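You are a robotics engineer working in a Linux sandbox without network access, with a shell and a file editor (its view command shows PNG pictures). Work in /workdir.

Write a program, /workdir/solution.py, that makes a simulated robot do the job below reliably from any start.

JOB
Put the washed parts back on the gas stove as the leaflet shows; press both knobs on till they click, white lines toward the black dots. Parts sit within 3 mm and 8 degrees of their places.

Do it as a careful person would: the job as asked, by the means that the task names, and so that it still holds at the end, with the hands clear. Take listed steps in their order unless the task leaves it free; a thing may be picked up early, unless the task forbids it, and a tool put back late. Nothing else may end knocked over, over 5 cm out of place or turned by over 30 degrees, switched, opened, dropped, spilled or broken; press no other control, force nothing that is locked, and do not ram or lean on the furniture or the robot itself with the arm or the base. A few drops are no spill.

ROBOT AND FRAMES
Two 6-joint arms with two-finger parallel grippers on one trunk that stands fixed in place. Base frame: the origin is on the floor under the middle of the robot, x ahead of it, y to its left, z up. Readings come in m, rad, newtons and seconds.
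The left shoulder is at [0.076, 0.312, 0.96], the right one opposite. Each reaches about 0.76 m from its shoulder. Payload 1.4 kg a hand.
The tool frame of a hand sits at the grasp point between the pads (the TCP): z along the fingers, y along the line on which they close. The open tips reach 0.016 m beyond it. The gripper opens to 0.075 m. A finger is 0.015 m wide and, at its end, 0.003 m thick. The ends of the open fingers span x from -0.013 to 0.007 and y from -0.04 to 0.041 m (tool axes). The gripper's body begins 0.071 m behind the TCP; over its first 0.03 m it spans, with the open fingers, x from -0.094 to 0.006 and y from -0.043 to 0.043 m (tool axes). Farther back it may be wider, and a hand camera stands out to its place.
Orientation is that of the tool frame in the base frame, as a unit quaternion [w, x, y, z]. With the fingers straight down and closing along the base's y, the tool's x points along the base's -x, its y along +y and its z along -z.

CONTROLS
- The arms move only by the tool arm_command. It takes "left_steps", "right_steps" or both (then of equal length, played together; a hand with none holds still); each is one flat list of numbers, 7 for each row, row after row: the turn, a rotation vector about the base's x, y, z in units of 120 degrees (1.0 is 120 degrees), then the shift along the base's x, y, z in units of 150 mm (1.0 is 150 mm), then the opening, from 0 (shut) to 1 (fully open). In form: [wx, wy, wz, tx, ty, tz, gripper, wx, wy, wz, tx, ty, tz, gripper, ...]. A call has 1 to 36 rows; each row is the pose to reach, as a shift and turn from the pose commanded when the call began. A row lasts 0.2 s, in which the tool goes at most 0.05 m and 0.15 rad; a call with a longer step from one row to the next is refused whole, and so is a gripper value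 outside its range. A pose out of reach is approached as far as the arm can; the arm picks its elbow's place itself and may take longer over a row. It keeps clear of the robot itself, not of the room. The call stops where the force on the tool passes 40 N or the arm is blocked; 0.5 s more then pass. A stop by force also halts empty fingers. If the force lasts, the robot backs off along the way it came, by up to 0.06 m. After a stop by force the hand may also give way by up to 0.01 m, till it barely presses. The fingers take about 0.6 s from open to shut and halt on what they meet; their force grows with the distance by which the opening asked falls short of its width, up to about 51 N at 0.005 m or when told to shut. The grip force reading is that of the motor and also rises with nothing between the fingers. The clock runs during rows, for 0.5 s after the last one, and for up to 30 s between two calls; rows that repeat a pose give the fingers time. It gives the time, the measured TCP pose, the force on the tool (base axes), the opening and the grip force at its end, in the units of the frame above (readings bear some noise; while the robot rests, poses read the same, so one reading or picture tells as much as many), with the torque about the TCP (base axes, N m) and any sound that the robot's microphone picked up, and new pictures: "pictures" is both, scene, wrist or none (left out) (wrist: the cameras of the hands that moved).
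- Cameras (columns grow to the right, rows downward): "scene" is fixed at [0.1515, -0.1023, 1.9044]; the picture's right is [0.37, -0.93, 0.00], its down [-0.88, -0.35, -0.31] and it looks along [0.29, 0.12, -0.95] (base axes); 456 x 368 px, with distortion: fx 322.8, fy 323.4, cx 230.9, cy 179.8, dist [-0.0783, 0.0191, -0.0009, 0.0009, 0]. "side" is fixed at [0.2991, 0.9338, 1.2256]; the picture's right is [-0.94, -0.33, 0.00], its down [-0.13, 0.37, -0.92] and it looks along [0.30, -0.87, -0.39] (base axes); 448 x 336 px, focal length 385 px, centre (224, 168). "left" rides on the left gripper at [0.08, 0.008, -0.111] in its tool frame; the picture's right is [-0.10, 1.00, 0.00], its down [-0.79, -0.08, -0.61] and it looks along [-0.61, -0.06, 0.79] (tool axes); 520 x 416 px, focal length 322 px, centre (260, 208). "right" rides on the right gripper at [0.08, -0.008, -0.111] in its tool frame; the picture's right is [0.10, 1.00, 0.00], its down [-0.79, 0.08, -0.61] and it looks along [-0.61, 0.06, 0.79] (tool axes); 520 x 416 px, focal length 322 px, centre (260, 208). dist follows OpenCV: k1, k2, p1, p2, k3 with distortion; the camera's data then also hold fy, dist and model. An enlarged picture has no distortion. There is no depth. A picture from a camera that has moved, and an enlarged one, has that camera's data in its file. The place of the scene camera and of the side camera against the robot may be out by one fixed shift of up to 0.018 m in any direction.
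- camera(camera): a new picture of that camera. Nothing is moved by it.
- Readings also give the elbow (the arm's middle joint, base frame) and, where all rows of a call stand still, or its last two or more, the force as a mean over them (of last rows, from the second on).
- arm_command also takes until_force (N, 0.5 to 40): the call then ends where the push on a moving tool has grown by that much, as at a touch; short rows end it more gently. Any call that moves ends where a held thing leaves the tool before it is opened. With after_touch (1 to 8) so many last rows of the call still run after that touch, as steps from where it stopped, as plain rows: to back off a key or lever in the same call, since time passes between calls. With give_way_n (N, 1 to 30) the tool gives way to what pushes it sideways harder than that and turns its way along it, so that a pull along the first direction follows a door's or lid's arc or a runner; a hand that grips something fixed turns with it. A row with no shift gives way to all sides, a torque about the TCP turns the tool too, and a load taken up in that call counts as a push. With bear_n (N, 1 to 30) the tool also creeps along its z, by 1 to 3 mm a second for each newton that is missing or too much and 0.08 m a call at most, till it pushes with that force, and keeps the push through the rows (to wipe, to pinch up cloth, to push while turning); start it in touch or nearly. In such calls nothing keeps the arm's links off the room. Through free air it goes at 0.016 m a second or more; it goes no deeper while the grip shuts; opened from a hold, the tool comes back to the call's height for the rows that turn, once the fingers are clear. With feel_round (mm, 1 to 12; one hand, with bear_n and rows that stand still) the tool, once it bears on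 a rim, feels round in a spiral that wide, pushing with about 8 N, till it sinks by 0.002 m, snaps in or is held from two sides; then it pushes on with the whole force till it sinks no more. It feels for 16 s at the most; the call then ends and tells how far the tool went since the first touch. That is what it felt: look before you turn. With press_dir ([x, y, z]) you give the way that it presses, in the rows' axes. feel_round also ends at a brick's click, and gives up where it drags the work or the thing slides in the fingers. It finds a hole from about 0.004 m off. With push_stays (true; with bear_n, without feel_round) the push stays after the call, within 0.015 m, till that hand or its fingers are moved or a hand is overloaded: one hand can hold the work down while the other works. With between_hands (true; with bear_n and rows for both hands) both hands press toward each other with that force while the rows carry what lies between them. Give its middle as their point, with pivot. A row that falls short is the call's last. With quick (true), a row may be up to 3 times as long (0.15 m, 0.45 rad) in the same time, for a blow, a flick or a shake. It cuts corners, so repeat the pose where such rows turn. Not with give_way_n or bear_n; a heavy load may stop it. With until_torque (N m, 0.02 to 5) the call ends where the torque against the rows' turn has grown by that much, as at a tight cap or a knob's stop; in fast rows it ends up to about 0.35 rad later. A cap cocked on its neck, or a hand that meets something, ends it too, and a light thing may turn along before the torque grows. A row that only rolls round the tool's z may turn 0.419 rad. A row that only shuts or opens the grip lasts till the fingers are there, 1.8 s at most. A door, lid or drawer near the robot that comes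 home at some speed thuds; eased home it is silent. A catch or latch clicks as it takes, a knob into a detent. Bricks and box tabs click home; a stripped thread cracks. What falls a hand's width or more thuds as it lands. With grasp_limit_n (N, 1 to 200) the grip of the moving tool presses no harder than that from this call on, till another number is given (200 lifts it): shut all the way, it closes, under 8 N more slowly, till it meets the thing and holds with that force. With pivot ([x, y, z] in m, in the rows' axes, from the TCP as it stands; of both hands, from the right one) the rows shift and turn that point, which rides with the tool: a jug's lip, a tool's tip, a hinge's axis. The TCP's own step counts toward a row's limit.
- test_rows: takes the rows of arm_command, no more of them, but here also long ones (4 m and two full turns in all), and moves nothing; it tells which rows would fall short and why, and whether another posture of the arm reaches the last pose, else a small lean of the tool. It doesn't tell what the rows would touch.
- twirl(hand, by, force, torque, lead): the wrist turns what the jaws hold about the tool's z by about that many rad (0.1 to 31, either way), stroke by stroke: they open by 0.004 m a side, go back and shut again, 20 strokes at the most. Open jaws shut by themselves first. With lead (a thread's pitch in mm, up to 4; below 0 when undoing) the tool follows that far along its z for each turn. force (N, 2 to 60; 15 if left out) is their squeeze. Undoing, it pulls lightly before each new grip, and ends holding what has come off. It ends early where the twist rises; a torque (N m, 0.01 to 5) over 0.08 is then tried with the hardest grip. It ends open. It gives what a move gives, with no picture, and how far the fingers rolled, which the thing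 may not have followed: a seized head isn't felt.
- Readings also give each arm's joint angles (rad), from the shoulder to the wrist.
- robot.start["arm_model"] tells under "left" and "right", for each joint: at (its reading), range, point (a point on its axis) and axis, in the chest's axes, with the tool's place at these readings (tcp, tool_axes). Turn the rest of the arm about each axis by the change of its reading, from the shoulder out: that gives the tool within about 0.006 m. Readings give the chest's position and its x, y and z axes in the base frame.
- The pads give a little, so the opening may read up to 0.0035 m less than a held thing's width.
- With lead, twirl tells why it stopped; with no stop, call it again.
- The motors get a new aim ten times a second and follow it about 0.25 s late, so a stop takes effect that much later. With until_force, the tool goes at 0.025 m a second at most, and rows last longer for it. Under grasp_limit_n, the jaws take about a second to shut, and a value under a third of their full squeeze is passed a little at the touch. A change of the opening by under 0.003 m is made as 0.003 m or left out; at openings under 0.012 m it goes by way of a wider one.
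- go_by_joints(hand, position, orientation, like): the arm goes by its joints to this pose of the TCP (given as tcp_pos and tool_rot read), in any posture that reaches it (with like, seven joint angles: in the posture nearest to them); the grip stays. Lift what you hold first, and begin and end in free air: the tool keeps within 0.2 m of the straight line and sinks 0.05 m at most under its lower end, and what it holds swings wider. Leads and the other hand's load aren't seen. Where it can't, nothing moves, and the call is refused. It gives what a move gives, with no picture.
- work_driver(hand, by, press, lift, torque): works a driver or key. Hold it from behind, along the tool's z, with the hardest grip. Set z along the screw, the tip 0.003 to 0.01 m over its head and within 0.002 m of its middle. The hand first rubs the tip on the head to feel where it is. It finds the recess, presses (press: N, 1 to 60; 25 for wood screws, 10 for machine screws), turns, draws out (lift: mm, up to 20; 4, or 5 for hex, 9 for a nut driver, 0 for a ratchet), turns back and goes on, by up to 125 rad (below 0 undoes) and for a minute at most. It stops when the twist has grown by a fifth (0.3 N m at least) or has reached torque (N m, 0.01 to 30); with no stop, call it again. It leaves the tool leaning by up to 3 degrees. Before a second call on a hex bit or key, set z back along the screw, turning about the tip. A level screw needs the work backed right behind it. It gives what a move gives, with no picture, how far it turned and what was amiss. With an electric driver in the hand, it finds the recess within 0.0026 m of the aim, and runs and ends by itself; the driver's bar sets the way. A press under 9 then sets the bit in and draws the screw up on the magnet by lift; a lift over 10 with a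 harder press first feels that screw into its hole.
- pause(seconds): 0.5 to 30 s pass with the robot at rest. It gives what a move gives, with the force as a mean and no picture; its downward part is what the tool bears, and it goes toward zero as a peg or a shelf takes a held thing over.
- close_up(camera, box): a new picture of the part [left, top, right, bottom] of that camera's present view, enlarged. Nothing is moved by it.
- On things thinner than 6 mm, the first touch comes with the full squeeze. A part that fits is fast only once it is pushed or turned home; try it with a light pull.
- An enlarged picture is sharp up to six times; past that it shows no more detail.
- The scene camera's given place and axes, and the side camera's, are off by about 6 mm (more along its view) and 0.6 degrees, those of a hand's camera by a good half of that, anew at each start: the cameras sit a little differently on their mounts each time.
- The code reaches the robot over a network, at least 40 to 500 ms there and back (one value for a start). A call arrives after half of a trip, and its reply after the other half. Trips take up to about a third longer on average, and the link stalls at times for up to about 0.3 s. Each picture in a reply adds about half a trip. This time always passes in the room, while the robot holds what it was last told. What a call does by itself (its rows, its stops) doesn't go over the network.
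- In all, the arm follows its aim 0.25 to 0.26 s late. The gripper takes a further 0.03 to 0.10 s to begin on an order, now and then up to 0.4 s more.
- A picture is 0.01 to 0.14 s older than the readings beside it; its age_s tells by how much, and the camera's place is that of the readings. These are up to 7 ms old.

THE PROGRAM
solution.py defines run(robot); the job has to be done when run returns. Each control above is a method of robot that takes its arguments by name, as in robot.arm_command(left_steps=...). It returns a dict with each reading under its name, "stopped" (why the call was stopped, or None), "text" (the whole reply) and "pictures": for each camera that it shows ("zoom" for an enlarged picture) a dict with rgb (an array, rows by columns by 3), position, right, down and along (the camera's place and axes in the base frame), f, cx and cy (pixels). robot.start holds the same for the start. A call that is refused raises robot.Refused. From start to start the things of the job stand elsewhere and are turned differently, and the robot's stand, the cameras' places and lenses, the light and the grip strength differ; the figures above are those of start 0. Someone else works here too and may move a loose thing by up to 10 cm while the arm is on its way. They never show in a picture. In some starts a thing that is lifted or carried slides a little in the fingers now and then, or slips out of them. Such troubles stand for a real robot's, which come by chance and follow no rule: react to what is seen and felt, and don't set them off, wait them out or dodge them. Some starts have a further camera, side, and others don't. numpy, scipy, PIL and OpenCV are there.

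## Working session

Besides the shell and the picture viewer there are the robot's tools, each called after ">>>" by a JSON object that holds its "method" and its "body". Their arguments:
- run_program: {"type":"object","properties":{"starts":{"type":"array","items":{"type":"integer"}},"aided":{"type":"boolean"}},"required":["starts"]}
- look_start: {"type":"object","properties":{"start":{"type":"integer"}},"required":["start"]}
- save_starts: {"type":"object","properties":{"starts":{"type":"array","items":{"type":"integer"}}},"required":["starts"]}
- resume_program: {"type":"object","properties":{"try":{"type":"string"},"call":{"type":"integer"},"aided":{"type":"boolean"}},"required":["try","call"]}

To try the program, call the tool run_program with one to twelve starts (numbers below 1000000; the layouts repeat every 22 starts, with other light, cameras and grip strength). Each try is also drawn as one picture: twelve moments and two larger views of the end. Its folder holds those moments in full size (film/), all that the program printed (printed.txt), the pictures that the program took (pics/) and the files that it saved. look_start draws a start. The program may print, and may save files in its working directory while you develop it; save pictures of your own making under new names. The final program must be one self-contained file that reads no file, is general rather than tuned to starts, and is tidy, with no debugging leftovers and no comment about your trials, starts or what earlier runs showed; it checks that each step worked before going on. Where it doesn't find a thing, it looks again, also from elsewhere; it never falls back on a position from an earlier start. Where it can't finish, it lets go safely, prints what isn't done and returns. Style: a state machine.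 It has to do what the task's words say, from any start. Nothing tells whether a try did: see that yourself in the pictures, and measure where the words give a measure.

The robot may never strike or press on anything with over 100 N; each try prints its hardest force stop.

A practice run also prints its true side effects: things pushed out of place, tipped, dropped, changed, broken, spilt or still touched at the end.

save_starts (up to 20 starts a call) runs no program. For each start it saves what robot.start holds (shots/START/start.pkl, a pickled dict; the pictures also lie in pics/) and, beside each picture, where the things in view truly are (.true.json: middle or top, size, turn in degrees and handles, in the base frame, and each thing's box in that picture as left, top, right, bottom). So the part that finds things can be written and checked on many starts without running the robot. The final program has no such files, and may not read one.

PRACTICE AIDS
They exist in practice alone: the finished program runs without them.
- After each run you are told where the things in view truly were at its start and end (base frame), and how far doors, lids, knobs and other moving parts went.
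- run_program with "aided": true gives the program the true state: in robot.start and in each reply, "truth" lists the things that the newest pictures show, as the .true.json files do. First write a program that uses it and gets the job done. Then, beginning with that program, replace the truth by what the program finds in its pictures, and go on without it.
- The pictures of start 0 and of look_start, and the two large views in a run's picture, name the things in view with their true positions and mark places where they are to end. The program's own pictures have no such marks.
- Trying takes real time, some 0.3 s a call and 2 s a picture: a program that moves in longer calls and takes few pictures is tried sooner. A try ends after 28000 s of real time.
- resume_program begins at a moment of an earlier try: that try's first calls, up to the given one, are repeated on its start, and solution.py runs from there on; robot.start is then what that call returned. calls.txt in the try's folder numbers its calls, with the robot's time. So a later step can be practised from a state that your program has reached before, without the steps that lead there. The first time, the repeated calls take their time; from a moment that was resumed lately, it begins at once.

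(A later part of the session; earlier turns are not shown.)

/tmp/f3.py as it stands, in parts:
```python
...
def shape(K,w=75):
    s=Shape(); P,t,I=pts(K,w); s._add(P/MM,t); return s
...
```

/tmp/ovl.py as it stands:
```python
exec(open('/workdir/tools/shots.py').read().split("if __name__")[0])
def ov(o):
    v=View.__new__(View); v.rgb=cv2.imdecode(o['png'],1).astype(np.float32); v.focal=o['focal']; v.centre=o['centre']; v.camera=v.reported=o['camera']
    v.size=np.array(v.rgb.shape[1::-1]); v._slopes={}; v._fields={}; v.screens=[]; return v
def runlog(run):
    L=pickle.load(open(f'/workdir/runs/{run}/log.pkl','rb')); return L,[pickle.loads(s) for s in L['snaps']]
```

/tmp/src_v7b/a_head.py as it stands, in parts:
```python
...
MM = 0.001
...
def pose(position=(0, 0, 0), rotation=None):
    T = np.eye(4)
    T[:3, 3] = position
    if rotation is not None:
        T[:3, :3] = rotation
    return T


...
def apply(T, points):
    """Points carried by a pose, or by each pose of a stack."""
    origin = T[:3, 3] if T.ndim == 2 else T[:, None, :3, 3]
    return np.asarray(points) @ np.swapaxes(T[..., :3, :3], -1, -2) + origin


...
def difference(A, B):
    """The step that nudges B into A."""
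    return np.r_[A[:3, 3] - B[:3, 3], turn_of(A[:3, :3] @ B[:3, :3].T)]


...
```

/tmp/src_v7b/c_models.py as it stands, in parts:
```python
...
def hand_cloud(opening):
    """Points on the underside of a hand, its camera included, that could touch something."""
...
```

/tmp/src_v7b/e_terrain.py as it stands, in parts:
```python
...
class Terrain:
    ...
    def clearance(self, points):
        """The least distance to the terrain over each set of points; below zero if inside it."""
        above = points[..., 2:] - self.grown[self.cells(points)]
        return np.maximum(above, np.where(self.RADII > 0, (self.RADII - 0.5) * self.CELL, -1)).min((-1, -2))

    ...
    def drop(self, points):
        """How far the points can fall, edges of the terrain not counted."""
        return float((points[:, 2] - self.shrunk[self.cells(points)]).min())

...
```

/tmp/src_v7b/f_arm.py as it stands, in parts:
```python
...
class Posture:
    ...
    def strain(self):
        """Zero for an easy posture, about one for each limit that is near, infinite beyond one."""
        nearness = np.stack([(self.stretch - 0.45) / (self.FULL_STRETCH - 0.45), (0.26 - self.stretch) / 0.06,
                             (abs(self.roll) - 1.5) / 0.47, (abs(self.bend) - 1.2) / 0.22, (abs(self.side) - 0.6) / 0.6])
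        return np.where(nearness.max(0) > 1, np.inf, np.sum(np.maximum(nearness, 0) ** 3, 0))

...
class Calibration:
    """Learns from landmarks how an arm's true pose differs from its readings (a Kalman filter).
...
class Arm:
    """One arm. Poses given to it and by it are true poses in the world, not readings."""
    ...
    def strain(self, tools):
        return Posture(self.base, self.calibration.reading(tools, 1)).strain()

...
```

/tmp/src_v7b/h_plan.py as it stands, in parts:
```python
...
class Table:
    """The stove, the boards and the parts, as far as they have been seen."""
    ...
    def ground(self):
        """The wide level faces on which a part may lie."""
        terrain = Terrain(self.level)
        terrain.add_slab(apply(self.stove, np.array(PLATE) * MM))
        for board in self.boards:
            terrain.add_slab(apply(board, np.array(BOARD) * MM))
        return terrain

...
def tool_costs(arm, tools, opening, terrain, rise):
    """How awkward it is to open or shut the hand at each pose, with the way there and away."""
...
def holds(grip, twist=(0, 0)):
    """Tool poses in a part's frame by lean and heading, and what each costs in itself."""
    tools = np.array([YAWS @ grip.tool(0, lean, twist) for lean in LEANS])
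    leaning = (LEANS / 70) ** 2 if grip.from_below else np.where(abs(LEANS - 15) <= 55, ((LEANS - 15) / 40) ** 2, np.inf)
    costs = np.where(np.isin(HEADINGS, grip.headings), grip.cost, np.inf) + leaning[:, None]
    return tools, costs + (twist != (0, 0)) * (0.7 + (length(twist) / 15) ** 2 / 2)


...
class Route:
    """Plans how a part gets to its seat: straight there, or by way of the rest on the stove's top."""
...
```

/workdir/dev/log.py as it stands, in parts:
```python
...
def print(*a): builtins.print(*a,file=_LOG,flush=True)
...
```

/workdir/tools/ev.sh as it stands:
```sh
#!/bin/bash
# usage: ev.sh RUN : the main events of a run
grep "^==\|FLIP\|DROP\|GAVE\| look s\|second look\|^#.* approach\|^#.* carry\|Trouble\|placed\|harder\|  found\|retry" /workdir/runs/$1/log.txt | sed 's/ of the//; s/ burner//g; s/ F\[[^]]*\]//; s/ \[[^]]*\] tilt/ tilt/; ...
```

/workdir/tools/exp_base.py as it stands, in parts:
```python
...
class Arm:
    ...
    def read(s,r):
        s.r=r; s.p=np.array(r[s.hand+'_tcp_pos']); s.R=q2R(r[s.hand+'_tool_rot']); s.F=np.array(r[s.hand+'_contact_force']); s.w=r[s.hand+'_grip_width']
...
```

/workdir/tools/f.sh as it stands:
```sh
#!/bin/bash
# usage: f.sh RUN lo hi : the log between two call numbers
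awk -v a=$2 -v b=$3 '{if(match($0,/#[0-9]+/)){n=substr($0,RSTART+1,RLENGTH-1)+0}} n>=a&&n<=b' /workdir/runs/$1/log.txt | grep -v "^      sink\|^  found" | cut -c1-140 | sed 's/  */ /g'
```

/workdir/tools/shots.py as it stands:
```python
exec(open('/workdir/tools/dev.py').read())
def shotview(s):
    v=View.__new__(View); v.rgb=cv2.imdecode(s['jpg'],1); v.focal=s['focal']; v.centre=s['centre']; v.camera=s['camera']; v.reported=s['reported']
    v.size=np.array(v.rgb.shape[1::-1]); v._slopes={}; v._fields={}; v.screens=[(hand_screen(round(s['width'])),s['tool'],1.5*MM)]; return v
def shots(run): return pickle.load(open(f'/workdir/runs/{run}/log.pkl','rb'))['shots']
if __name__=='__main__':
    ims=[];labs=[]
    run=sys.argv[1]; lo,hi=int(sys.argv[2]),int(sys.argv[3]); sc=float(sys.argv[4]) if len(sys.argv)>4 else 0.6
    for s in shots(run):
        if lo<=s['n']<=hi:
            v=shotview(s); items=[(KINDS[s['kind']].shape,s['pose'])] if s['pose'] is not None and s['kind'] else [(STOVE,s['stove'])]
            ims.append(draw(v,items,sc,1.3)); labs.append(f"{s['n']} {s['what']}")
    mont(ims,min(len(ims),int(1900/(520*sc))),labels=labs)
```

View /workdir/view/m.png

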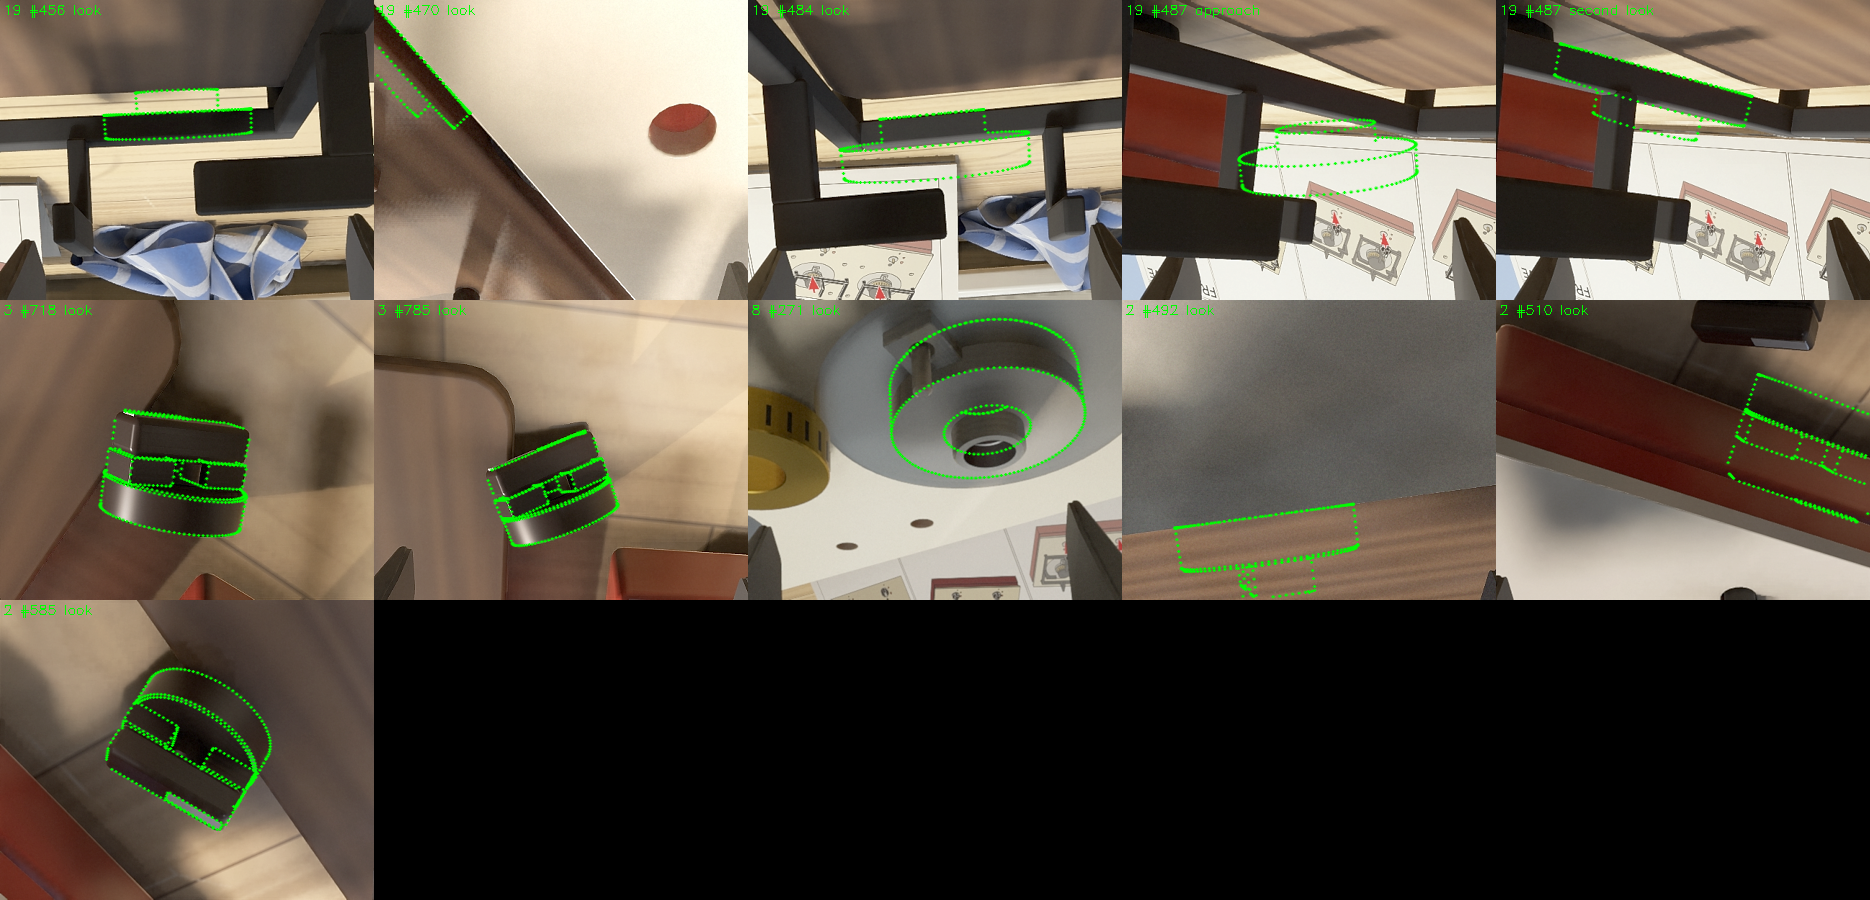

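```bash
cd /workdir && tools/ev.sh 024_start3 100 | awk '/== large cap/{p=1} /== small cap/{p=0} p' | grep -v "found [^l]\|harder"; grep -n "stove followed" runs/024_start3/log.txt | cut -c1-90 | head -8; cat > /tmp/pl.py <<'EOF'
exec(open('/tmp/ovl.py').read())
def world(run,n,state='plan'):
    L,sn=runlog(run); s=[x for x in sn if x['n']<=n and (state is None or x['state']==state)][-1]; arms=[]
    for x in s['arms']:
        a=Arm.__new__(Arm); a.name=x['name']; a.base=x['base']; a.sign=x['sign']; a.calibration=Calibration(a.base); a.calibration.__dict__.update(x['cal']); arms.append(a)
    tb=Table(s['table']['stove'],s['table']['boards'])
    for p,x in zip(tb.parts,s['table']['parts']): p.__dict__.update(x)
    return tb,arms,tb.parts[s['part']]
EOF
cat > /tmp/q6.py <<'EOF'
exec(open('/tmp/pl.py').read())
tb,arms,p=world('024_start3',718)
print(p.pose,difference(p.pose,tb.stove)[:3]/MM, tb.ground().drop(apply(p.pose,p.kind.shape.cloud)))
r=Route(tb,arms,p); arm=arms[1]
for k,g in enumerate(p.kind.grips):
    tools,own=holds(g); T=p.pose@tools[np.isfinite(own)]; st=arm.strain(T); ok=np.isfinite(st)
    room=r.around.clearance(apply(T[ok],hand_cloud(round(g.opening)))) if ok.any() else np.array([-1])
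    print(k,ok.sum(),np.sort(room)[::-1][:6]/MM, np.isfinite(tool_costs(arm,T,g.opening,r.around,r.rise)).sum())
EOF
python /tmp/q6.py
```

```text
== large cap left right t432
 #261 look s0.66 m82 tilt0
#261 approach g1 lean45 w74.7 c2.1 tw0
#274 carry g1 lean44 w58.1 
DROP at row 7 of 14 [0.561 0.043 0.857]
Trouble with the right arm: practice drop
 found large cap left s0.76 m98 c98 t0 [-104. 240. -48.]
== large cap left left t470
 #290 look s0.61 m93 tilt180
#290 approach g2 lean145 w75.1 c23.9 tw0
#301 carry g2 lean144 w57.3 
== large cap left right t555
 #319 look s0.68 m85 tilt68
#319 approach g1 lean10 w75.1 c5.8 tw0
 #322 second look s0.71 m51 tilt173
 found large cap left s0.94 m118 c115 t14 [-134. -6. 9.]
== large cap left left t585
 #337 look s0.77 m102 tilt0
#337 approach g0 lean45 w72.5 c1.0 tw0
Trouble with the left arm: stopped in row 3 (left hand): the held thing left the tool; the commanded
 found large cap left s0.94 m119 c116 t14 [-136. -4. 9.]
== large cap left left t652
 #364 look s0.78 m104 tilt0
#364 approach g0 lean45 w74.7 c1.0 tw0
#375 carry g0 lean45 w57.3 
 #396 placed s0.72 m59 tilt1
207:  #220 stove followed s0.60 m609 [0.0 0.0 0.0 0.0 -0.0 0.0]
271:  #287 stove followed s0.61 m625 [0.0 0.0 0.0 0.0 -0.0 0.0]
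314:  #333 stove followed s0.61 m614 [0.0 0.0 0.0 0.0 -0.0 0.0]
339:  #359 stove followed s0.61 m612 [0.1 0.0 0.0 0.0 -0.0 0.0]
400:  #423 stove followed s0.61 m628 [0.0 0.0 0.0 0.0 -0.0 0.0]
543:  #574 stove followed s0.52 m448 [-0.0 -0.0 0.0 0.0 -0.0 -0.0]
654:  #695 stove followed s0.50 m421 [-4.8 -2.4 0.0 0.0 -0.0 1.7]
671:  #728 stove followed s0.50 m416 [0.0 -0.0 0.0 0.0 -0.0 -0.0]
[[ 0.2392 -0.4112 -0.8796  0.4568]
 [-0.8029  0.4257 -0.4173 -0.3001]
 [ 0.546   0.806  -0.2284  0.776 ]
 [ 0.      0.      0.      1.    ]] [-163.4687 -209.6279  -50.1694] -0.00012844108157095135
0 2 [-29.155  -36.0521] 0
1 0 [-1000.] 0
2 16 [-24.1591 -24.7435 -27.8932 -30.2121 -30.7184 -33.1331] 0
3 15 [-24.5016 -25.086  -27.6934 -28.2358 -31.0609 -33.4756] 0
4 68 [-16.8776 -18.8609 -19.9266 -20.2555 -21.0352 -22.2596] 0
```

```bash
cd /workdir && tools/f.sh 024_start3 574 690 | grep -v "^ down\|^ press\|seen" | head -70
```

```text
 #574 stove followed s0.52 m448 [-0.0 -0.0 0.0 0.0 -0.0 -0.0]
 searching harder for gas knob
#574 calibrate
#574 choose
== gas knob of the left burner left t1016
#574 look
 #577 look s0.60 m79 [4.3 -6.0 0.5 0.1 0.0 27.2] tilt0
 #577 drop 0.5
#577 plan
#577 approach g2 lean45 w75.1 F[-1 1 2] c7.5 tw0
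 #580 approach s0.62 m56 [4.7 2.9 0.9 -0.4 -0.2 -0.3] tilt0
#580 take
 take [ 0.3 0.2 -0. 0. -0.1 -0. ] lag [-2.4 1.5 -1.6] F [-8. -1. 3.]
 #589 in hand s0.67 m60 [-0.0 -1.6 0.5 0.2 -0.2 0.0] tilt0
#589 carry g2 lean45 w34.8 F[0 1 -3] 
#590 align g2 lean45 w33.7 F[-2 2 -0] rest
 #592 in hand s0.76 m69 [-2.6 7.5 0.2 68.9 16.2 5.6] tilt71
 #593 stove IGNORED z86 s0.69 m90 [-3.8 -3.4 -1.8 -0.2 0.2 1.5]
#593 carry g2 lean116 w33.7 F[-2 2 1] 
#594 align g2 lean116 w33.7 F[-2 3 2] rest
 #596 in hand s0.86 m88 [0.3 -0.2 0.3 0.5 0.3 1.2] tilt37
 #597 stove IGNORED z867 s0.19 m-4 [-2.1 15.1 15.9 -0.5 -5.7 4.1]
#604 insert
#605 release
#608 choose
== gas knob of the left burner right t1124
#609 look
 #613 stove z109 s0.74 m384 [-5.5 -1.4 -0.3 0.1 0.0 1.8]
 #613 look s0.65 m86 [3.4 5.6 -11.0 -14.2 -32.4 -4.9] tilt0
 #613 drop -0.5
#613 plan
#613 approach g0 lean33 w74.4 F[-6 -2 -1] c1.5 tw15
 #617 approach s0.83 m107 [-3.3 -7.1 0.2 -0.1 -0.3 1.3] tilt0
#617 take
 take [ 1.6 0.5 0.8 0. -0.1 0. ] lag [ 1.2 -0.1 -0.1] F [-6. -2. 0.]
 #626 in hand s0.86 m86 [0.9 2.6 -0.9 3.7 -11.8 -0.1] tilt12
#626 carry g0 lean32 w10.0 F[2 0 -2] 
#628 align g0 lean32 w10.0 F[7 3 -0] seat
 #630 in hand s0.79 m77 [-1.2 -1.3 0.0 -0.8 -0.2 0.3] tilt1
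 #631 stove z103 s0.58 m154 [-5.2 -0.1 0.7 0.1 0.2 1.6]
#636 align g0 lean31 w10.0 F[-6 -4 -1] seat
 #638 in hand s0.79 m76 [0.5 0.3 -0.1 -0.2 0.0 0.1] tilt0
 #639 stove z34 s0.64 m166 [0.5 -3.0 -0.9 -0.1 0.0 -0.0]
#640 align g0 lean31 w10.0 F[4 4 0] seat
 #642 in hand s0.78 m75 [-0.0 0.1 -0.4 -0.3 0.2 -1.1] tilt1
 #643 stove z12 s0.68 m169 [0.3 -0.2 0.4 0.1 -0.1 0.3]
#648 align g0 lean32 w10.0 F[4 3 1] seat
 #650 in hand s0.77 m74 [-0.4 -0.2 0.5 -0.1 -0.1 1.0] tilt0
 #651 stove z11 s0.65 m174 [-0.7 1.0 -0.2 0.1 0.0 0.3]
#651 insert
#655 confirm
 #657 in hand s0.70 m59 [-0.0 -0.1 -0.2 -0.1 0.1 -1.1] tilt0
 #657 gap 0.0 [-0.3 0.8 -0.0 0.1 -0.2 -0.7]
#657 press
 ! 661 ['heard: snap']
#661 release
#664 check
 #667 stove z28 s0.68 m193 [-1.1 1.1 -0.1 0.2 -0.1 0.8]
 #667 placed s0.76 m89 [0.4 -0.0 0.0 -0.0 -0.1 -1.1] tilt0
#667 choose
== gas knob of the right burner right t1217
#667 look
 #670 look s0.71 m109 [1.7 -0.1 -4.4 1.5 -11.4 -4.7] tilt0
 #670 drop -0.9
#670 plan
#670 approach g0 lean15 w74.4 F[-6 1 -1] c0.0 tw0
 #673 approach s0.82 m122 [1.6 -0.6 -0.1 -0.4 0.0 0.1] tilt0
#673 take
 take [ 0.4 -0.7 -0.4 -0.2 -0.2 0.2] lag [1.6 0.1 0.4] F [-4. 0. 0.]
 #682 in hand s0.88 m94 [0.0 -0.9 -1.0 0.1 -0.5 -0.4] tilt0
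```

```bash
cd /workdir; cat build.sh; wc -l src/*.py; ls dev tools backup runs | head -150
```

```text
#!/bin/bash
# usage: build.sh [dev files...]   (no dev files: the clean final program, with the #D lines stripped)
cd /workdir
if [ $# -gt 0 ]; then cat src/*.py "$@" > solution.py; else cat src/*.py | grep -v '  #D$' > solution.py; fi
python -m py_compile solution.py && wc -l solution.py
   102 src/a_head.py
   130 src/b_shape.py
   221 src/c_models.py
   211 src/d_vision.py
    54 src/e_terrain.py
   330 src/f_arm.py
   281 src/g_find.py
   275 src/h_plan.py
   495 src/i_task.py
  2099 total
backup:
v3_clean.py
v6_clean.py
v7b_clean.py

dev:
collect.py
drop.py
flip.py
log.py
spy.py
stop4.py
touch.py

runs:
003_start0
004_start12
005_start0
006_start0
007_start0
008_start0
008_start12
008_start2
008_start8
009_start0
010_start1
011_start1
011_start10
011_start11
011_start12
011_start13
011_start14
011_start2
011_start21
011_start4
011_start5
011_start7
011_start9
012_start0
012_start4
013_start0
013_start4
013_start5
014_start0
014_start10
014_start14
014_start4
015_start0
015_start13
015_start15
015_start16
015_start17
015_start18
015_start19
015_start2
015_start3
015_start5
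015_start6
015_start8
016_start20
016_start22
016_start23
016_start26
016_start27
016_start29
016_start30
016_start31
016_start32
016_start33
016_start34
016_start43
017_start22
017_start24
017_start25
017_start26
017_start27
017_start28
017_start32
017_start35
017_start36
017_start37
017_start38
017_start5
018_start22
019_start22
020_start22
020_start36
020_start39
020_start40
020_start41
020_start42
020_start44
020_start45
020_start46
020_start47
020_start48
020_start49
021_start0
021_start1
021_start10
021_start11
021_start2
021_start3
021_start4
021_start5
021_start7
022_start0
022_start1
022_start10
022_start11
022_start2
022_start3
022_start4
022_start5
022_start7
023_start50
023_start51
023_start52
023_start53
023_start54
023_start55
023_start56
023_start57
023_start58
023_start59
023_start60
023_start61
024_start1
024_start12
024_start13
024_start15
024_start16
024_start17
024_start19
024_start2
024_start3
024_start5
024_start6
024_start8

tools:
calls.py
dev.py
errmodel.py
ev.sh
exp_base.py
f.sh
ins.py
insplot.py
kin.py
```

```bash
cd /workdir; cat src/a_head.py src/b_shape.py src/c_models.py
```

```text
"""Put the washed parts back on a two-burner gas stove, in the order of its leaflet."""
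import itertools
from dataclasses import dataclass, field
from functools import cached_property, lru_cache

import cv2
import numpy as np
from scipy.spatial import ConvexHull, cKDTree
from scipy.spatial.transform import Rotation

cv2.setNumThreads(1)

MM = 0.001
DEG = np.pi / 180
UP = np.array([0.0, 0.0, 1.0])


# ---------------------------------------------------------------- poses (4 x 4 matrices)

def pose(position=(0, 0, 0), rotation=None):
    T = np.eye(4)
    T[:3, 3] = position
    if rotation is not None:
        T[:3, :3] = rotation
    return T


def turn(vector):
    return cv2.Rodrigues(np.asarray(vector, float))[0]


def turn_of(R):
    return Rotation.from_matrix(R[:3, :3]).as_rotvec()


def about_z(angle):
    return turn([0, 0, angle])


def inverse(T):
    return pose(-T[:3, :3].T @ T[:3, 3], T[:3, :3].T)


def apply(T, points):
    """Points carried by a pose, or by each pose of a stack."""
    origin = T[:3, 3] if T.ndim == 2 else T[:, None, :3, 3]
    return np.asarray(points) @ np.swapaxes(T[..., :3, :3], -1, -2) + origin


def nudged(T, step):
    """T shifted by step[:3] and turned by step[3:] about its own origin, in world axes."""
    moved = shifted(T, step[..., :3])
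    moved[..., :3, :3] = Rotation.from_rotvec(step[..., 3:]).as_matrix() @ T[..., :3, :3]
    return moved


def shifted(T, shift):
    moved = T.copy()
    moved[..., :3, 3] += shift
    return moved


def blend(A, B, share):
    return nudged(A, share * difference(B, A))


def difference(A, B):
    """The step that nudges B into A."""
    return np.r_[A[:3, 3] - B[:3, 3], turn_of(A[:3, :3] @ B[:3, :3].T)]


def wrap(angle, period=2 * np.pi):
    return (angle + period / 2) % period - period / 2


def yaw_of(T):
    return np.arctan2(T[1, 0] - T[0, 1], T[0, 0] + T[1, 1])


def tilt_of(T):
    return np.arccos(np.clip(T[2, 2], -1, 1))


def length(vector):
    return float(np.linalg.norm(vector))


def flat_distance(a, b):
    return length(a[:2] - b[:2])


def lever(offset):
    """Turns a small step about one point into the same step about a point at this offset."""
    matrix = np.eye(6)
    matrix[:3, 3:] = np.cross(np.eye(3), offset).T
    return matrix


def spread(xy, z, tilt, yaw):
    """Standard deviations of a pose, from millimetres and degrees."""
    return np.array([xy * MM, xy * MM, z * MM, tilt * DEG, tilt * DEG, yaw * DEG])


# ---------------------------------------------------------------- shapes

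def lattice(xs, ys, levels, step=1.5):
    """Points that fill a rectangle at each of the levels."""
    xs, ys = (np.linspace(a, b, int(np.ceil((b - a) / step)) + 1) for a, b in (xs, ys))
    return np.stack(np.meshgrid(xs, ys, levels), -1).reshape(-1, 3)


class Shape:
    """A rigid thing as edges to look for and solids that hide them. Built in millimetres."""

    def __init__(self, step=2.0):
        self.step = step
        self.points = np.zeros((0, 3))
        self.tangents = np.zeros((0, 3))
        self.faces = np.zeros((0, 3))
        self.walls = []
        self.fillets = []
        self.cylinders = []
        self.hulls = []

    def _add(self, points, tangents):
        self.points = np.vstack([self.points, points * MM])
        self.tangents = np.vstack([self.tangents, tangents])

    def ring(self, radius, z, at=(0, 0), step=None):
        count = max(16, int(2 * np.pi * radius / (step or self.step)))
        a = np.arange(count) * 2 * np.pi / count
        c, s = np.cos(a), np.sin(a)
        self._add(np.c_[at[0] + radius * c, at[1] + radius * s, z + 0 * a], np.c_[-s, c, 0 * a])

    def line(self, start, end, step=None):
        start, run = np.array(start, float), np.subtract(end, start)
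        count = max(2, int(length(run) / (step or self.step)))
        shares = (np.arange(count)[:, None] + 0.5) / count
        self._add(start + shares * run, np.tile(run / length(run), (count, 1)))

    def outline(self, corners, step=None):
        for start, end in zip(corners, corners[1:] + corners[:1]):
            self.line(start, end, step)

    def cylinder(self, radius, low, high, at=(0, 0), rims="both", step=None):
        self.cylinders.append(np.r_[np.array([*at, radius, low, high]) * MM, 1])
        self.walls.append((np.array(at) * MM, radius * MM,
                           np.linspace(low, high, max(4, int((high - low) / (step or self.step)) + 2))[1:-1] * MM))
        for z in {"both": (low, high), "top": (high,), "bottom": (low,)}[rims]:
            self.ring(radius, z, at, step)
        spots = lattice((-radius, radius), (-radius, radius), (low, high))
        spots = spots[np.hypot(spots[:, 0], spots[:, 1]) <= radius]
        self.faces = np.vstack([self.faces, (spots + (*at, 0)) * MM])

    def disc(self, radius, low, high, bevel):
        self.cylinder(radius, low, high - bevel)
        self.cylinder(radius - bevel, high - bevel, high, rims="top")
        self.walls.pop()

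    def bore(self, radius, low, high, at=(0, 0)):
        self.cylinders.append(np.r_[np.array([*at, radius, low, high]) * MM, -1])

    def hull(self, corners):
        planes = ConvexHull(np.array(corners) * MM).equations
        self.hulls.append(np.unique(planes.round(7), axis=0))

    def box(self, xs, ys, zs, quarter=0, edges="xyz"):
        R = about_z(quarter * np.pi / 2)
        corners = [np.array(c) for c in itertools.product(xs, ys, zs)]
        self.hull([R @ c for c in corners])
        self.faces = np.vstack([self.faces, lattice(xs, ys, zs) @ R.T * MM])
        for a, b in itertools.combinations(corners, 2):
            along = np.flatnonzero(a != b)
            if len(along) == 1 and "xyz"[along[0]] in edges:
                self.line(R @ a, R @ b)

    def rounded_box(self, xs, ys, zs, radius):
        core = Shape(self.step)
        core.box(*((low + radius, high - radius) for low, high in (xs, ys, zs)))
        self.fillets.append((core.points, core.tangents, radius * MM))
        self.box(*((low + 0.35 * radius, high - 0.35 * radius) for low, high in (xs, ys, zs)), edges="")

    @cached_property
    def cloud(self):
        """Points all over the shape, closely spaced."""
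        return np.vstack([self.points, self.faces])

    @cached_property
    def sparse_cloud(self):
        return self.cloud[np.unique(np.round(self.cloud / (8 * MM)), axis=0, return_index=True)[1]]

    def edges(self, eye):
        """Edge points and their tangents that can be seen from the eye, in the shape's frame."""
        points, tangents = [self.points], [self.tangents]
        for at, radius, heights in self.walls:
            away = eye[:2] - at
            if length(away) > 1.5 * radius:
                for side in (-1, 1):
                    a = np.arctan2(away[1], away[0]) + side * np.arccos(radius / length(away))
                    points.append(np.c_[np.tile(at + radius * np.array([np.cos(a), np.sin(a)]), (len(heights), 1)), heights])
                    tangents.append(np.tile(UP, (len(heights), 1)))
        for core, along, radius in self.fillets:
            across = np.cross(along, eye - core)
            for normals in (side * across / np.linalg.norm(across, axis=1)[:, None] for side in (-1, 1)):
                outermost = np.sum(normals * core, 1) > (normals @ core.T).max(1) - 0.05 * MM
                points.append((core + radius * normals)[outermost])
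                tangents.append(along[outermost])
        points, tangents = np.vstack(points), np.vstack(tangents)
        clear = ~self.hides(points, eye, margin=-0.12 * MM)
        return points[clear], tangents[clear]

    def hides(self, points, eye, margin=0.0):
        """Which points lie inside or behind the solids, grown by the margin."""
        rays = eye - points
        reach = np.linalg.norm(rays, axis=1)
        rays = rays / reach[:, None] + 1e-9
        through = np.zeros(len(points))
        for x, y, radius, low, high, sign in self.cylinders:
            levels = (np.array([[low - margin], [high + margin]]) - points[:, 2]) / rays[:, 2]
            flat = points[:, :2] - (x, y)
            a = np.sum(rays[:, :2] ** 2, 1)
            b = np.sum(flat * rays[:, :2], 1) / a
            half = np.sqrt(np.maximum(b * b - (np.sum(flat ** 2, 1) - (radius + sign * margin) ** 2) / a, 0))
            enter = np.maximum(np.maximum(levels.min(0), -b - half), 0)
            through += sign * np.maximum(np.minimum(np.minimum(levels.max(0), half - b), reach) - enter, 0)
        for planes in self.hulls:
            rate = rays @ planes[:, :3].T
            cross = (margin - planes[:, 3] - points @ planes[:, :3].T) / rate
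            enter = np.maximum(np.where(rate < 0, cross, 0).max(1), 0)
            through += np.maximum(np.minimum(np.where(rate > 0, cross, np.inf).min(1), reach) - enter, 0)
        return through > 0.05 * MM

# ---------------------------------------------------------------- the stove, its parts and the hand
# The stove's frame lies on its top between the burners, with x toward the back.
# A part's frame has the stove's axes when the part is in its place.

TABLE_HEIGHT = 0.74
STOVE_HEIGHT = 69.5 * MM
BOARD_HEIGHT = 12 * MM
PLATE = [(-160, -190, 0), (100, -190, 0), (100, 190, 0), (-160, 190, 0)]
BOARD = [(-165, -105, 0), (165, -105, 0), (165, 105, 0), (-165, 105, 0)]
SOCKET = [(-48, 27, 8), (-8, 27, 8), (-8, 67, 8), (-48, 67, 8)]
BURNER_Y, STEM_X, FOOT = 92, -122, 68


def stove_shape():
    shape = Shape(3)
    shape.outline(PLATE, 6)
    for y, pin_x in ((BURNER_Y, -42), (-BURNER_Y, -34)):
        for i, j in itertools.product((-1, 1), repeat=2):
            shape.ring(5.25, 0, (i * FOOT, y + j * FOOT))
        shape.ring(57.5, 0, (0, y), 5)
        for radius, z, x, dy in ((12.65, 0, 0, 0), (4.4, 0, -95, 0), (12.5, 0.5, STEM_X, 0),
                                 (3.6, 0, -112.2, 26.2), (2.7, 0, -133.6, 25.3)):
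            shape.ring(radius, z, (x, y + dy))
        shape.cylinder(2.5, 0, 24, (pin_x, y), "top", 2)
        shape.cylinder(2.75, 0.5, 15, (STEM_X, y), "top", 2)
    return shape


def board_shape():
    shape = Shape(6)
    for a, b in zip(np.array(BOARD), np.roll(BOARD, -1, 0)):
        shape.line(a + 0.07 * (b - a), b + 0.07 * (a - b))
    shape.outline(SOCKET, 3)
    return shape


def body_shape(radius, bare=False):
    shape = Shape(1.5)
    shape.cylinder(12.3, -20.6, 0.4, rims="bottom")
    shape.disc(radius, 0.4, 9, 0.5)
    shape.cylinder(12.5, 9, 17.1)
    shape.bore(8.67, 9, 17.1)
    shape.ring(11.57, 18)
    shape.ring(8.67, 18)
    if not bare:
        shape.box((-radius - 17.1, -radius + 1.2), (-7.9, 7.9), (0.4, 5))
        shape.ring(3.85, 5, (-radius - 9.2, 0))
    return shape


def crown_shape(radius):
    shape = Shape(1.5)
    shape.disc(radius, 0.35, 16, 0.47)
    shape.bore(13.1, 0.35, 16)
    for bore, z in ((13.1, 0.35), (13.1, 15.53), (13.57, 16)):
        shape.ring(bore, z)
    return shape


def cap_shape(radius):
    shape = Shape(1.5)
    shape.cylinder(radius - 0.45, 0, 6.5)
    shape.cylinder(11.9, -5.8, 0, rims="bottom")
    return shape


def knob_shape(bare=False):
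    shape = Shape(1.2)
    shape.disc(18, 0.4, 9, 0.5)
    for ends in ((-17.43, -5.1), (5.1, 17.43)):
        shape.box(ends, (-5.41, 5.41), (9, 14.95))
    shape.rounded_box((-17.43, 17.43), (-5.41, 5.41), (14.95, 23.82), 1.77)
    if not bare:
        shape.outline([(0.8, -2.35, 24.3), (16.7, -2.35, 24.3), (16.7, 2.35, 24.3), (0.8, 2.35, 24.3)])
    return shape


def support_shape():
    shape = Shape(4)
    for quarter in range(4):
        shape.box((FOOT - 3.7, FOOT + 3.7), (-FOOT - 3.7, FOOT + 3.7), (14.1, 22), quarter, "y")
        shape.box((62.45, 71.45), (-2.66, 2.66), (22, 58), quarter, "z")
        shape.box((34.35, 71.45), (-2.66, 2.66), (48, 58), quarter)
        shape.cylinder(4.67, 1.2, 14.1, about_z(quarter * np.pi / 2)[:2, :2] @ [FOOT, FOOT], "bottom", 2)
    return shape


@lru_cache(64)
def finger_edges(opening):
    """The edges of both fingers that the hand's camera sees, in the tool frame."""
    corners = np.array([(-9.0, 0.2, 13.9), (-58.2, 3.3, -38.6), (3.8, 1.0, 19.1), (4.2, 3.6, 18.8),
                        (4.1, 4.8, 12.7), (4.2, 8.6, -9.3), (4.4, 26.7, -53.0)])
    shape = Shape()
    for side in (-1, 1):
        placed = (corners + (0, opening / 2, 0)) * (1, side, 1)
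        for a, b, step in ((0, 1, 2.4), (0, 2, 2.2), (2, 3, 0.6), (3, 4, 1.0), (4, 5, 1.4), (5, 6, 2.0)):
            shape.line(placed[a], placed[b], step)
    return shape


FINGER_SECTIONS = np.array([  # z, x from and to, thickness
    (16, -8, 7, 3), (6, -14, 7, 5), (-10, -31, 7, 9), (-39, -58, 7, 20), (-71, -88, 7, 30)])


@lru_cache(64)
def hand_screen(opening):
    """The solids of a hand that hide things from its own camera."""
    shape = Shape()
    for side in (-1, 1):
        shape.hull([(x, side * (opening / 2 + y), z + 2)
                    for z, x0, x1, thickness in FINGER_SECTIONS for x in (x0, x1) for y in (0, thickness)])
    shape.hull(list(itertools.product((-94, 6), (-55, 55), (-110, -60))))
    return shape


@lru_cache(64)
def hand_cloud(opening):
    """Points on the underside of a hand, its camera included, that could touch something."""
    points = []
    for z in (16, 13, 10, 6, 1, -4, -10, -17, -24, -31, -39, -49, -60, -71):
        x0, x1, thickness = (np.interp(-z, -FINGER_SECTIONS[:, 0], FINGER_SECTIONS[:, k]) for k in (1, 2, 3))
        for side in (-1, 1):
            points += [(x, side * (opening / 2 + y), z) for x in np.linspace(x0, x1, 4) for y in (0.5, thickness)]
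    body = lattice((-101, 6), (-47, 47), (-65, -83, -101, -125, -150, -175), 15)    # with room for the wrist to give
    points += list(body[(body[:, 2] == -65) | np.isin(body[:, 0], (-101, 6)) | (abs(body[:, 1]) == 47)])
    points += list(lattice((72, 98), (-20, 20), (-100, -130), 14))
    points += list(lattice((20, 60), (-15, 15), (-112,), 15))
    return np.array(points) * MM


def either_way(*twists):
    return tuple((sign * roll, sign * skew) for roll, skew in twists for sign in (1, -1))


@dataclass(frozen=True)
class Grip:
    """A family of ways to hold a part, in millimetres and degrees."""
    spot: tuple                 # where the fingers go, with x along the hand's heading
    width: float
    opening: float
    headings: tuple = tuple(range(0, 360, 10))
    cost: float = 0.0
    twists: tuple = ()          # rolls and skews of the open hand that the part follows as the jaws shut
    by_tips: bool = True        # the lowest corner of the tips goes to the spot, else the pads' middle
    from_below: bool = False    # for a part that lies overturned; the spot is overturned with it

    def tool(self, heading, lean, twist=(0, 0)):
        """The tool's pose in the part's frame."""
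        R = turn([0, -lean * DEG, 0]) @ np.diag([-1.0, 1.0, -1.0])
        point = np.zeros(3)
        if self.by_tips:
            point = R @ (np.clip(0.17 * lean, -8, 7), 0, 16 - 0.2 * max(abs(lean) - 70, 0))
            point[2] = min((R @ (x, 0, 16))[2] for x in (-8, 7))
        side = about_z(heading * DEG) @ turn([np.pi * self.from_below, 0, 0])
        return pose(rotation=side) @ pose(np.array(self.spot) * MM, turn([twist[0] * DEG, 0, twist[1] * DEG])) @ pose(-point * MM, R)


@dataclass(frozen=True, eq=False)
class Kind:
    name: str
    shape: Shape
    core: Shape                 # the shape without what tells its yaw
    radius: float
    period: float               # the turn after which it looks the same; 0 if it is round
    grips: tuple
    seat: tuple                 # its place against its burner's middle
    entry: float                # how far above its place it first touches
    least_merit: float          # what a fit has to reach to be more than chance
    lean: float = 45            # the hand's lean, in degrees, beyond which it grows hard to put on
    sweep: float = 0.0          # how far short of its hole it is set down, to be slid forward into it

    @cached_property
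    def middle(self):
        return UP * (self.shape.cloud[:, 2].min() + self.shape.cloud[:, 2].max()) / 2

    def shown_by(self, fit):
        return fit.score > 0.43 and fit.merit > self.least_merit


def body_kind(size, radius):
    past_tab = tuple((end + turned) % 360 for end in (0, 180) for turned in range(-40, 41, 10))
    grips = (Grip((0, 0, 10.4), 25, 40),
             Grip((0, 0, 2), 2 * radius, min(75, 2 * radius + 14), past_tab, 1.0),
             Grip((0, 0, -10), 2 * radius, min(75, 2 * radius + 14), past_tab, from_below=True),
             Grip((0, 0, 4), 24.6, 40, from_below=True))
    return Kind(f"{size} burner body", body_shape(radius), body_shape(radius, True), (radius + 17) * MM, 2 * np.pi,
                grips, (0, 0, 0), 21 * MM, 52)


def crown_kind(size, radius):
    shape = crown_shape(radius)
    grips = (Grip((0, 0, 3), 2 * radius, min(75, 2 * radius + 18)),
             Grip((0, 0, 7), 2 * radius, 2 * radius + 10, cost=0.6, twists=either_way((8, 0))),
             Grip((0, 0, -13), 2 * radius, 2 * radius + 12, from_below=True))
    return Kind(f"{size} burner crown", shape, shape, radius * MM, 0, grips, (0, 0, 9 * MM), 9 * MM, 42)


def cap_kind(size, radius):
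    shape = cap_shape(radius)
    grips = (Grip((0, 0, -2.5), 2 * radius - 1, min(75, 2 * radius + 18)),
             Grip((0, 0, -0.5), 2 * radius - 1, 2 * radius + 10, cost=0.6),
             Grip((0, 0, -6.5), 2 * radius - 1, 2 * radius + 12, from_below=True))
    return Kind(f"{size} burner cap", shape, shape, radius * MM, 0, grips, (0, 0, 25 * MM), 6 * MM, 26, sweep=3.2 * MM)


BODIES = body_kind("large", 33), body_kind("small", 25)
CROWNS = crown_kind("large", 29), crown_kind("small", 21)
CAPS = cap_kind("large", 30), cap_kind("small", 22)
SUPPORT = Kind("pan support", support_shape(), support_shape(), 100 * MM, np.pi / 2,
               (Grip((-64, 0, 51), 6.5, 30, (0, 90, 180, 270), twists=either_way((0, 10), (0, 20), (0, 30)), by_tips=False),),
               (0, 0, -7.8 * MM), 8 * MM, 140, lean=70)
KNOB = Kind("gas knob", knob_shape(), knob_shape(True), 18 * MM, 2 * np.pi,
            (Grip((0, 0, 10.9), 11.2, 26, (0, 180), twists=either_way((0, 15), (0, 30), (15, 0), (30, 0))),
             Grip((0, 0, 11.5), 35, 48, (90, 270), 0.3, either_way((0, 12), (12, 0))),
             Grip((0, 0, 3), 36, 50, cost=1.2),
             Grip((0, 0, 4.5), 36, 44, cost=2.0),
             Grip((0, 0, -11), 36, 48, from_below=True)),
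            (STEM_X * MM, 0, 2 * MM), 13 * MM, 30, lean=33)
LEAFLET = BODIES, CROWNS, CAPS, (SUPPORT, SUPPORT), (KNOB, KNOB)    # each step: left burner, right burner
STOVE, BOARD_EDGES = stove_shape(), board_shape()
```

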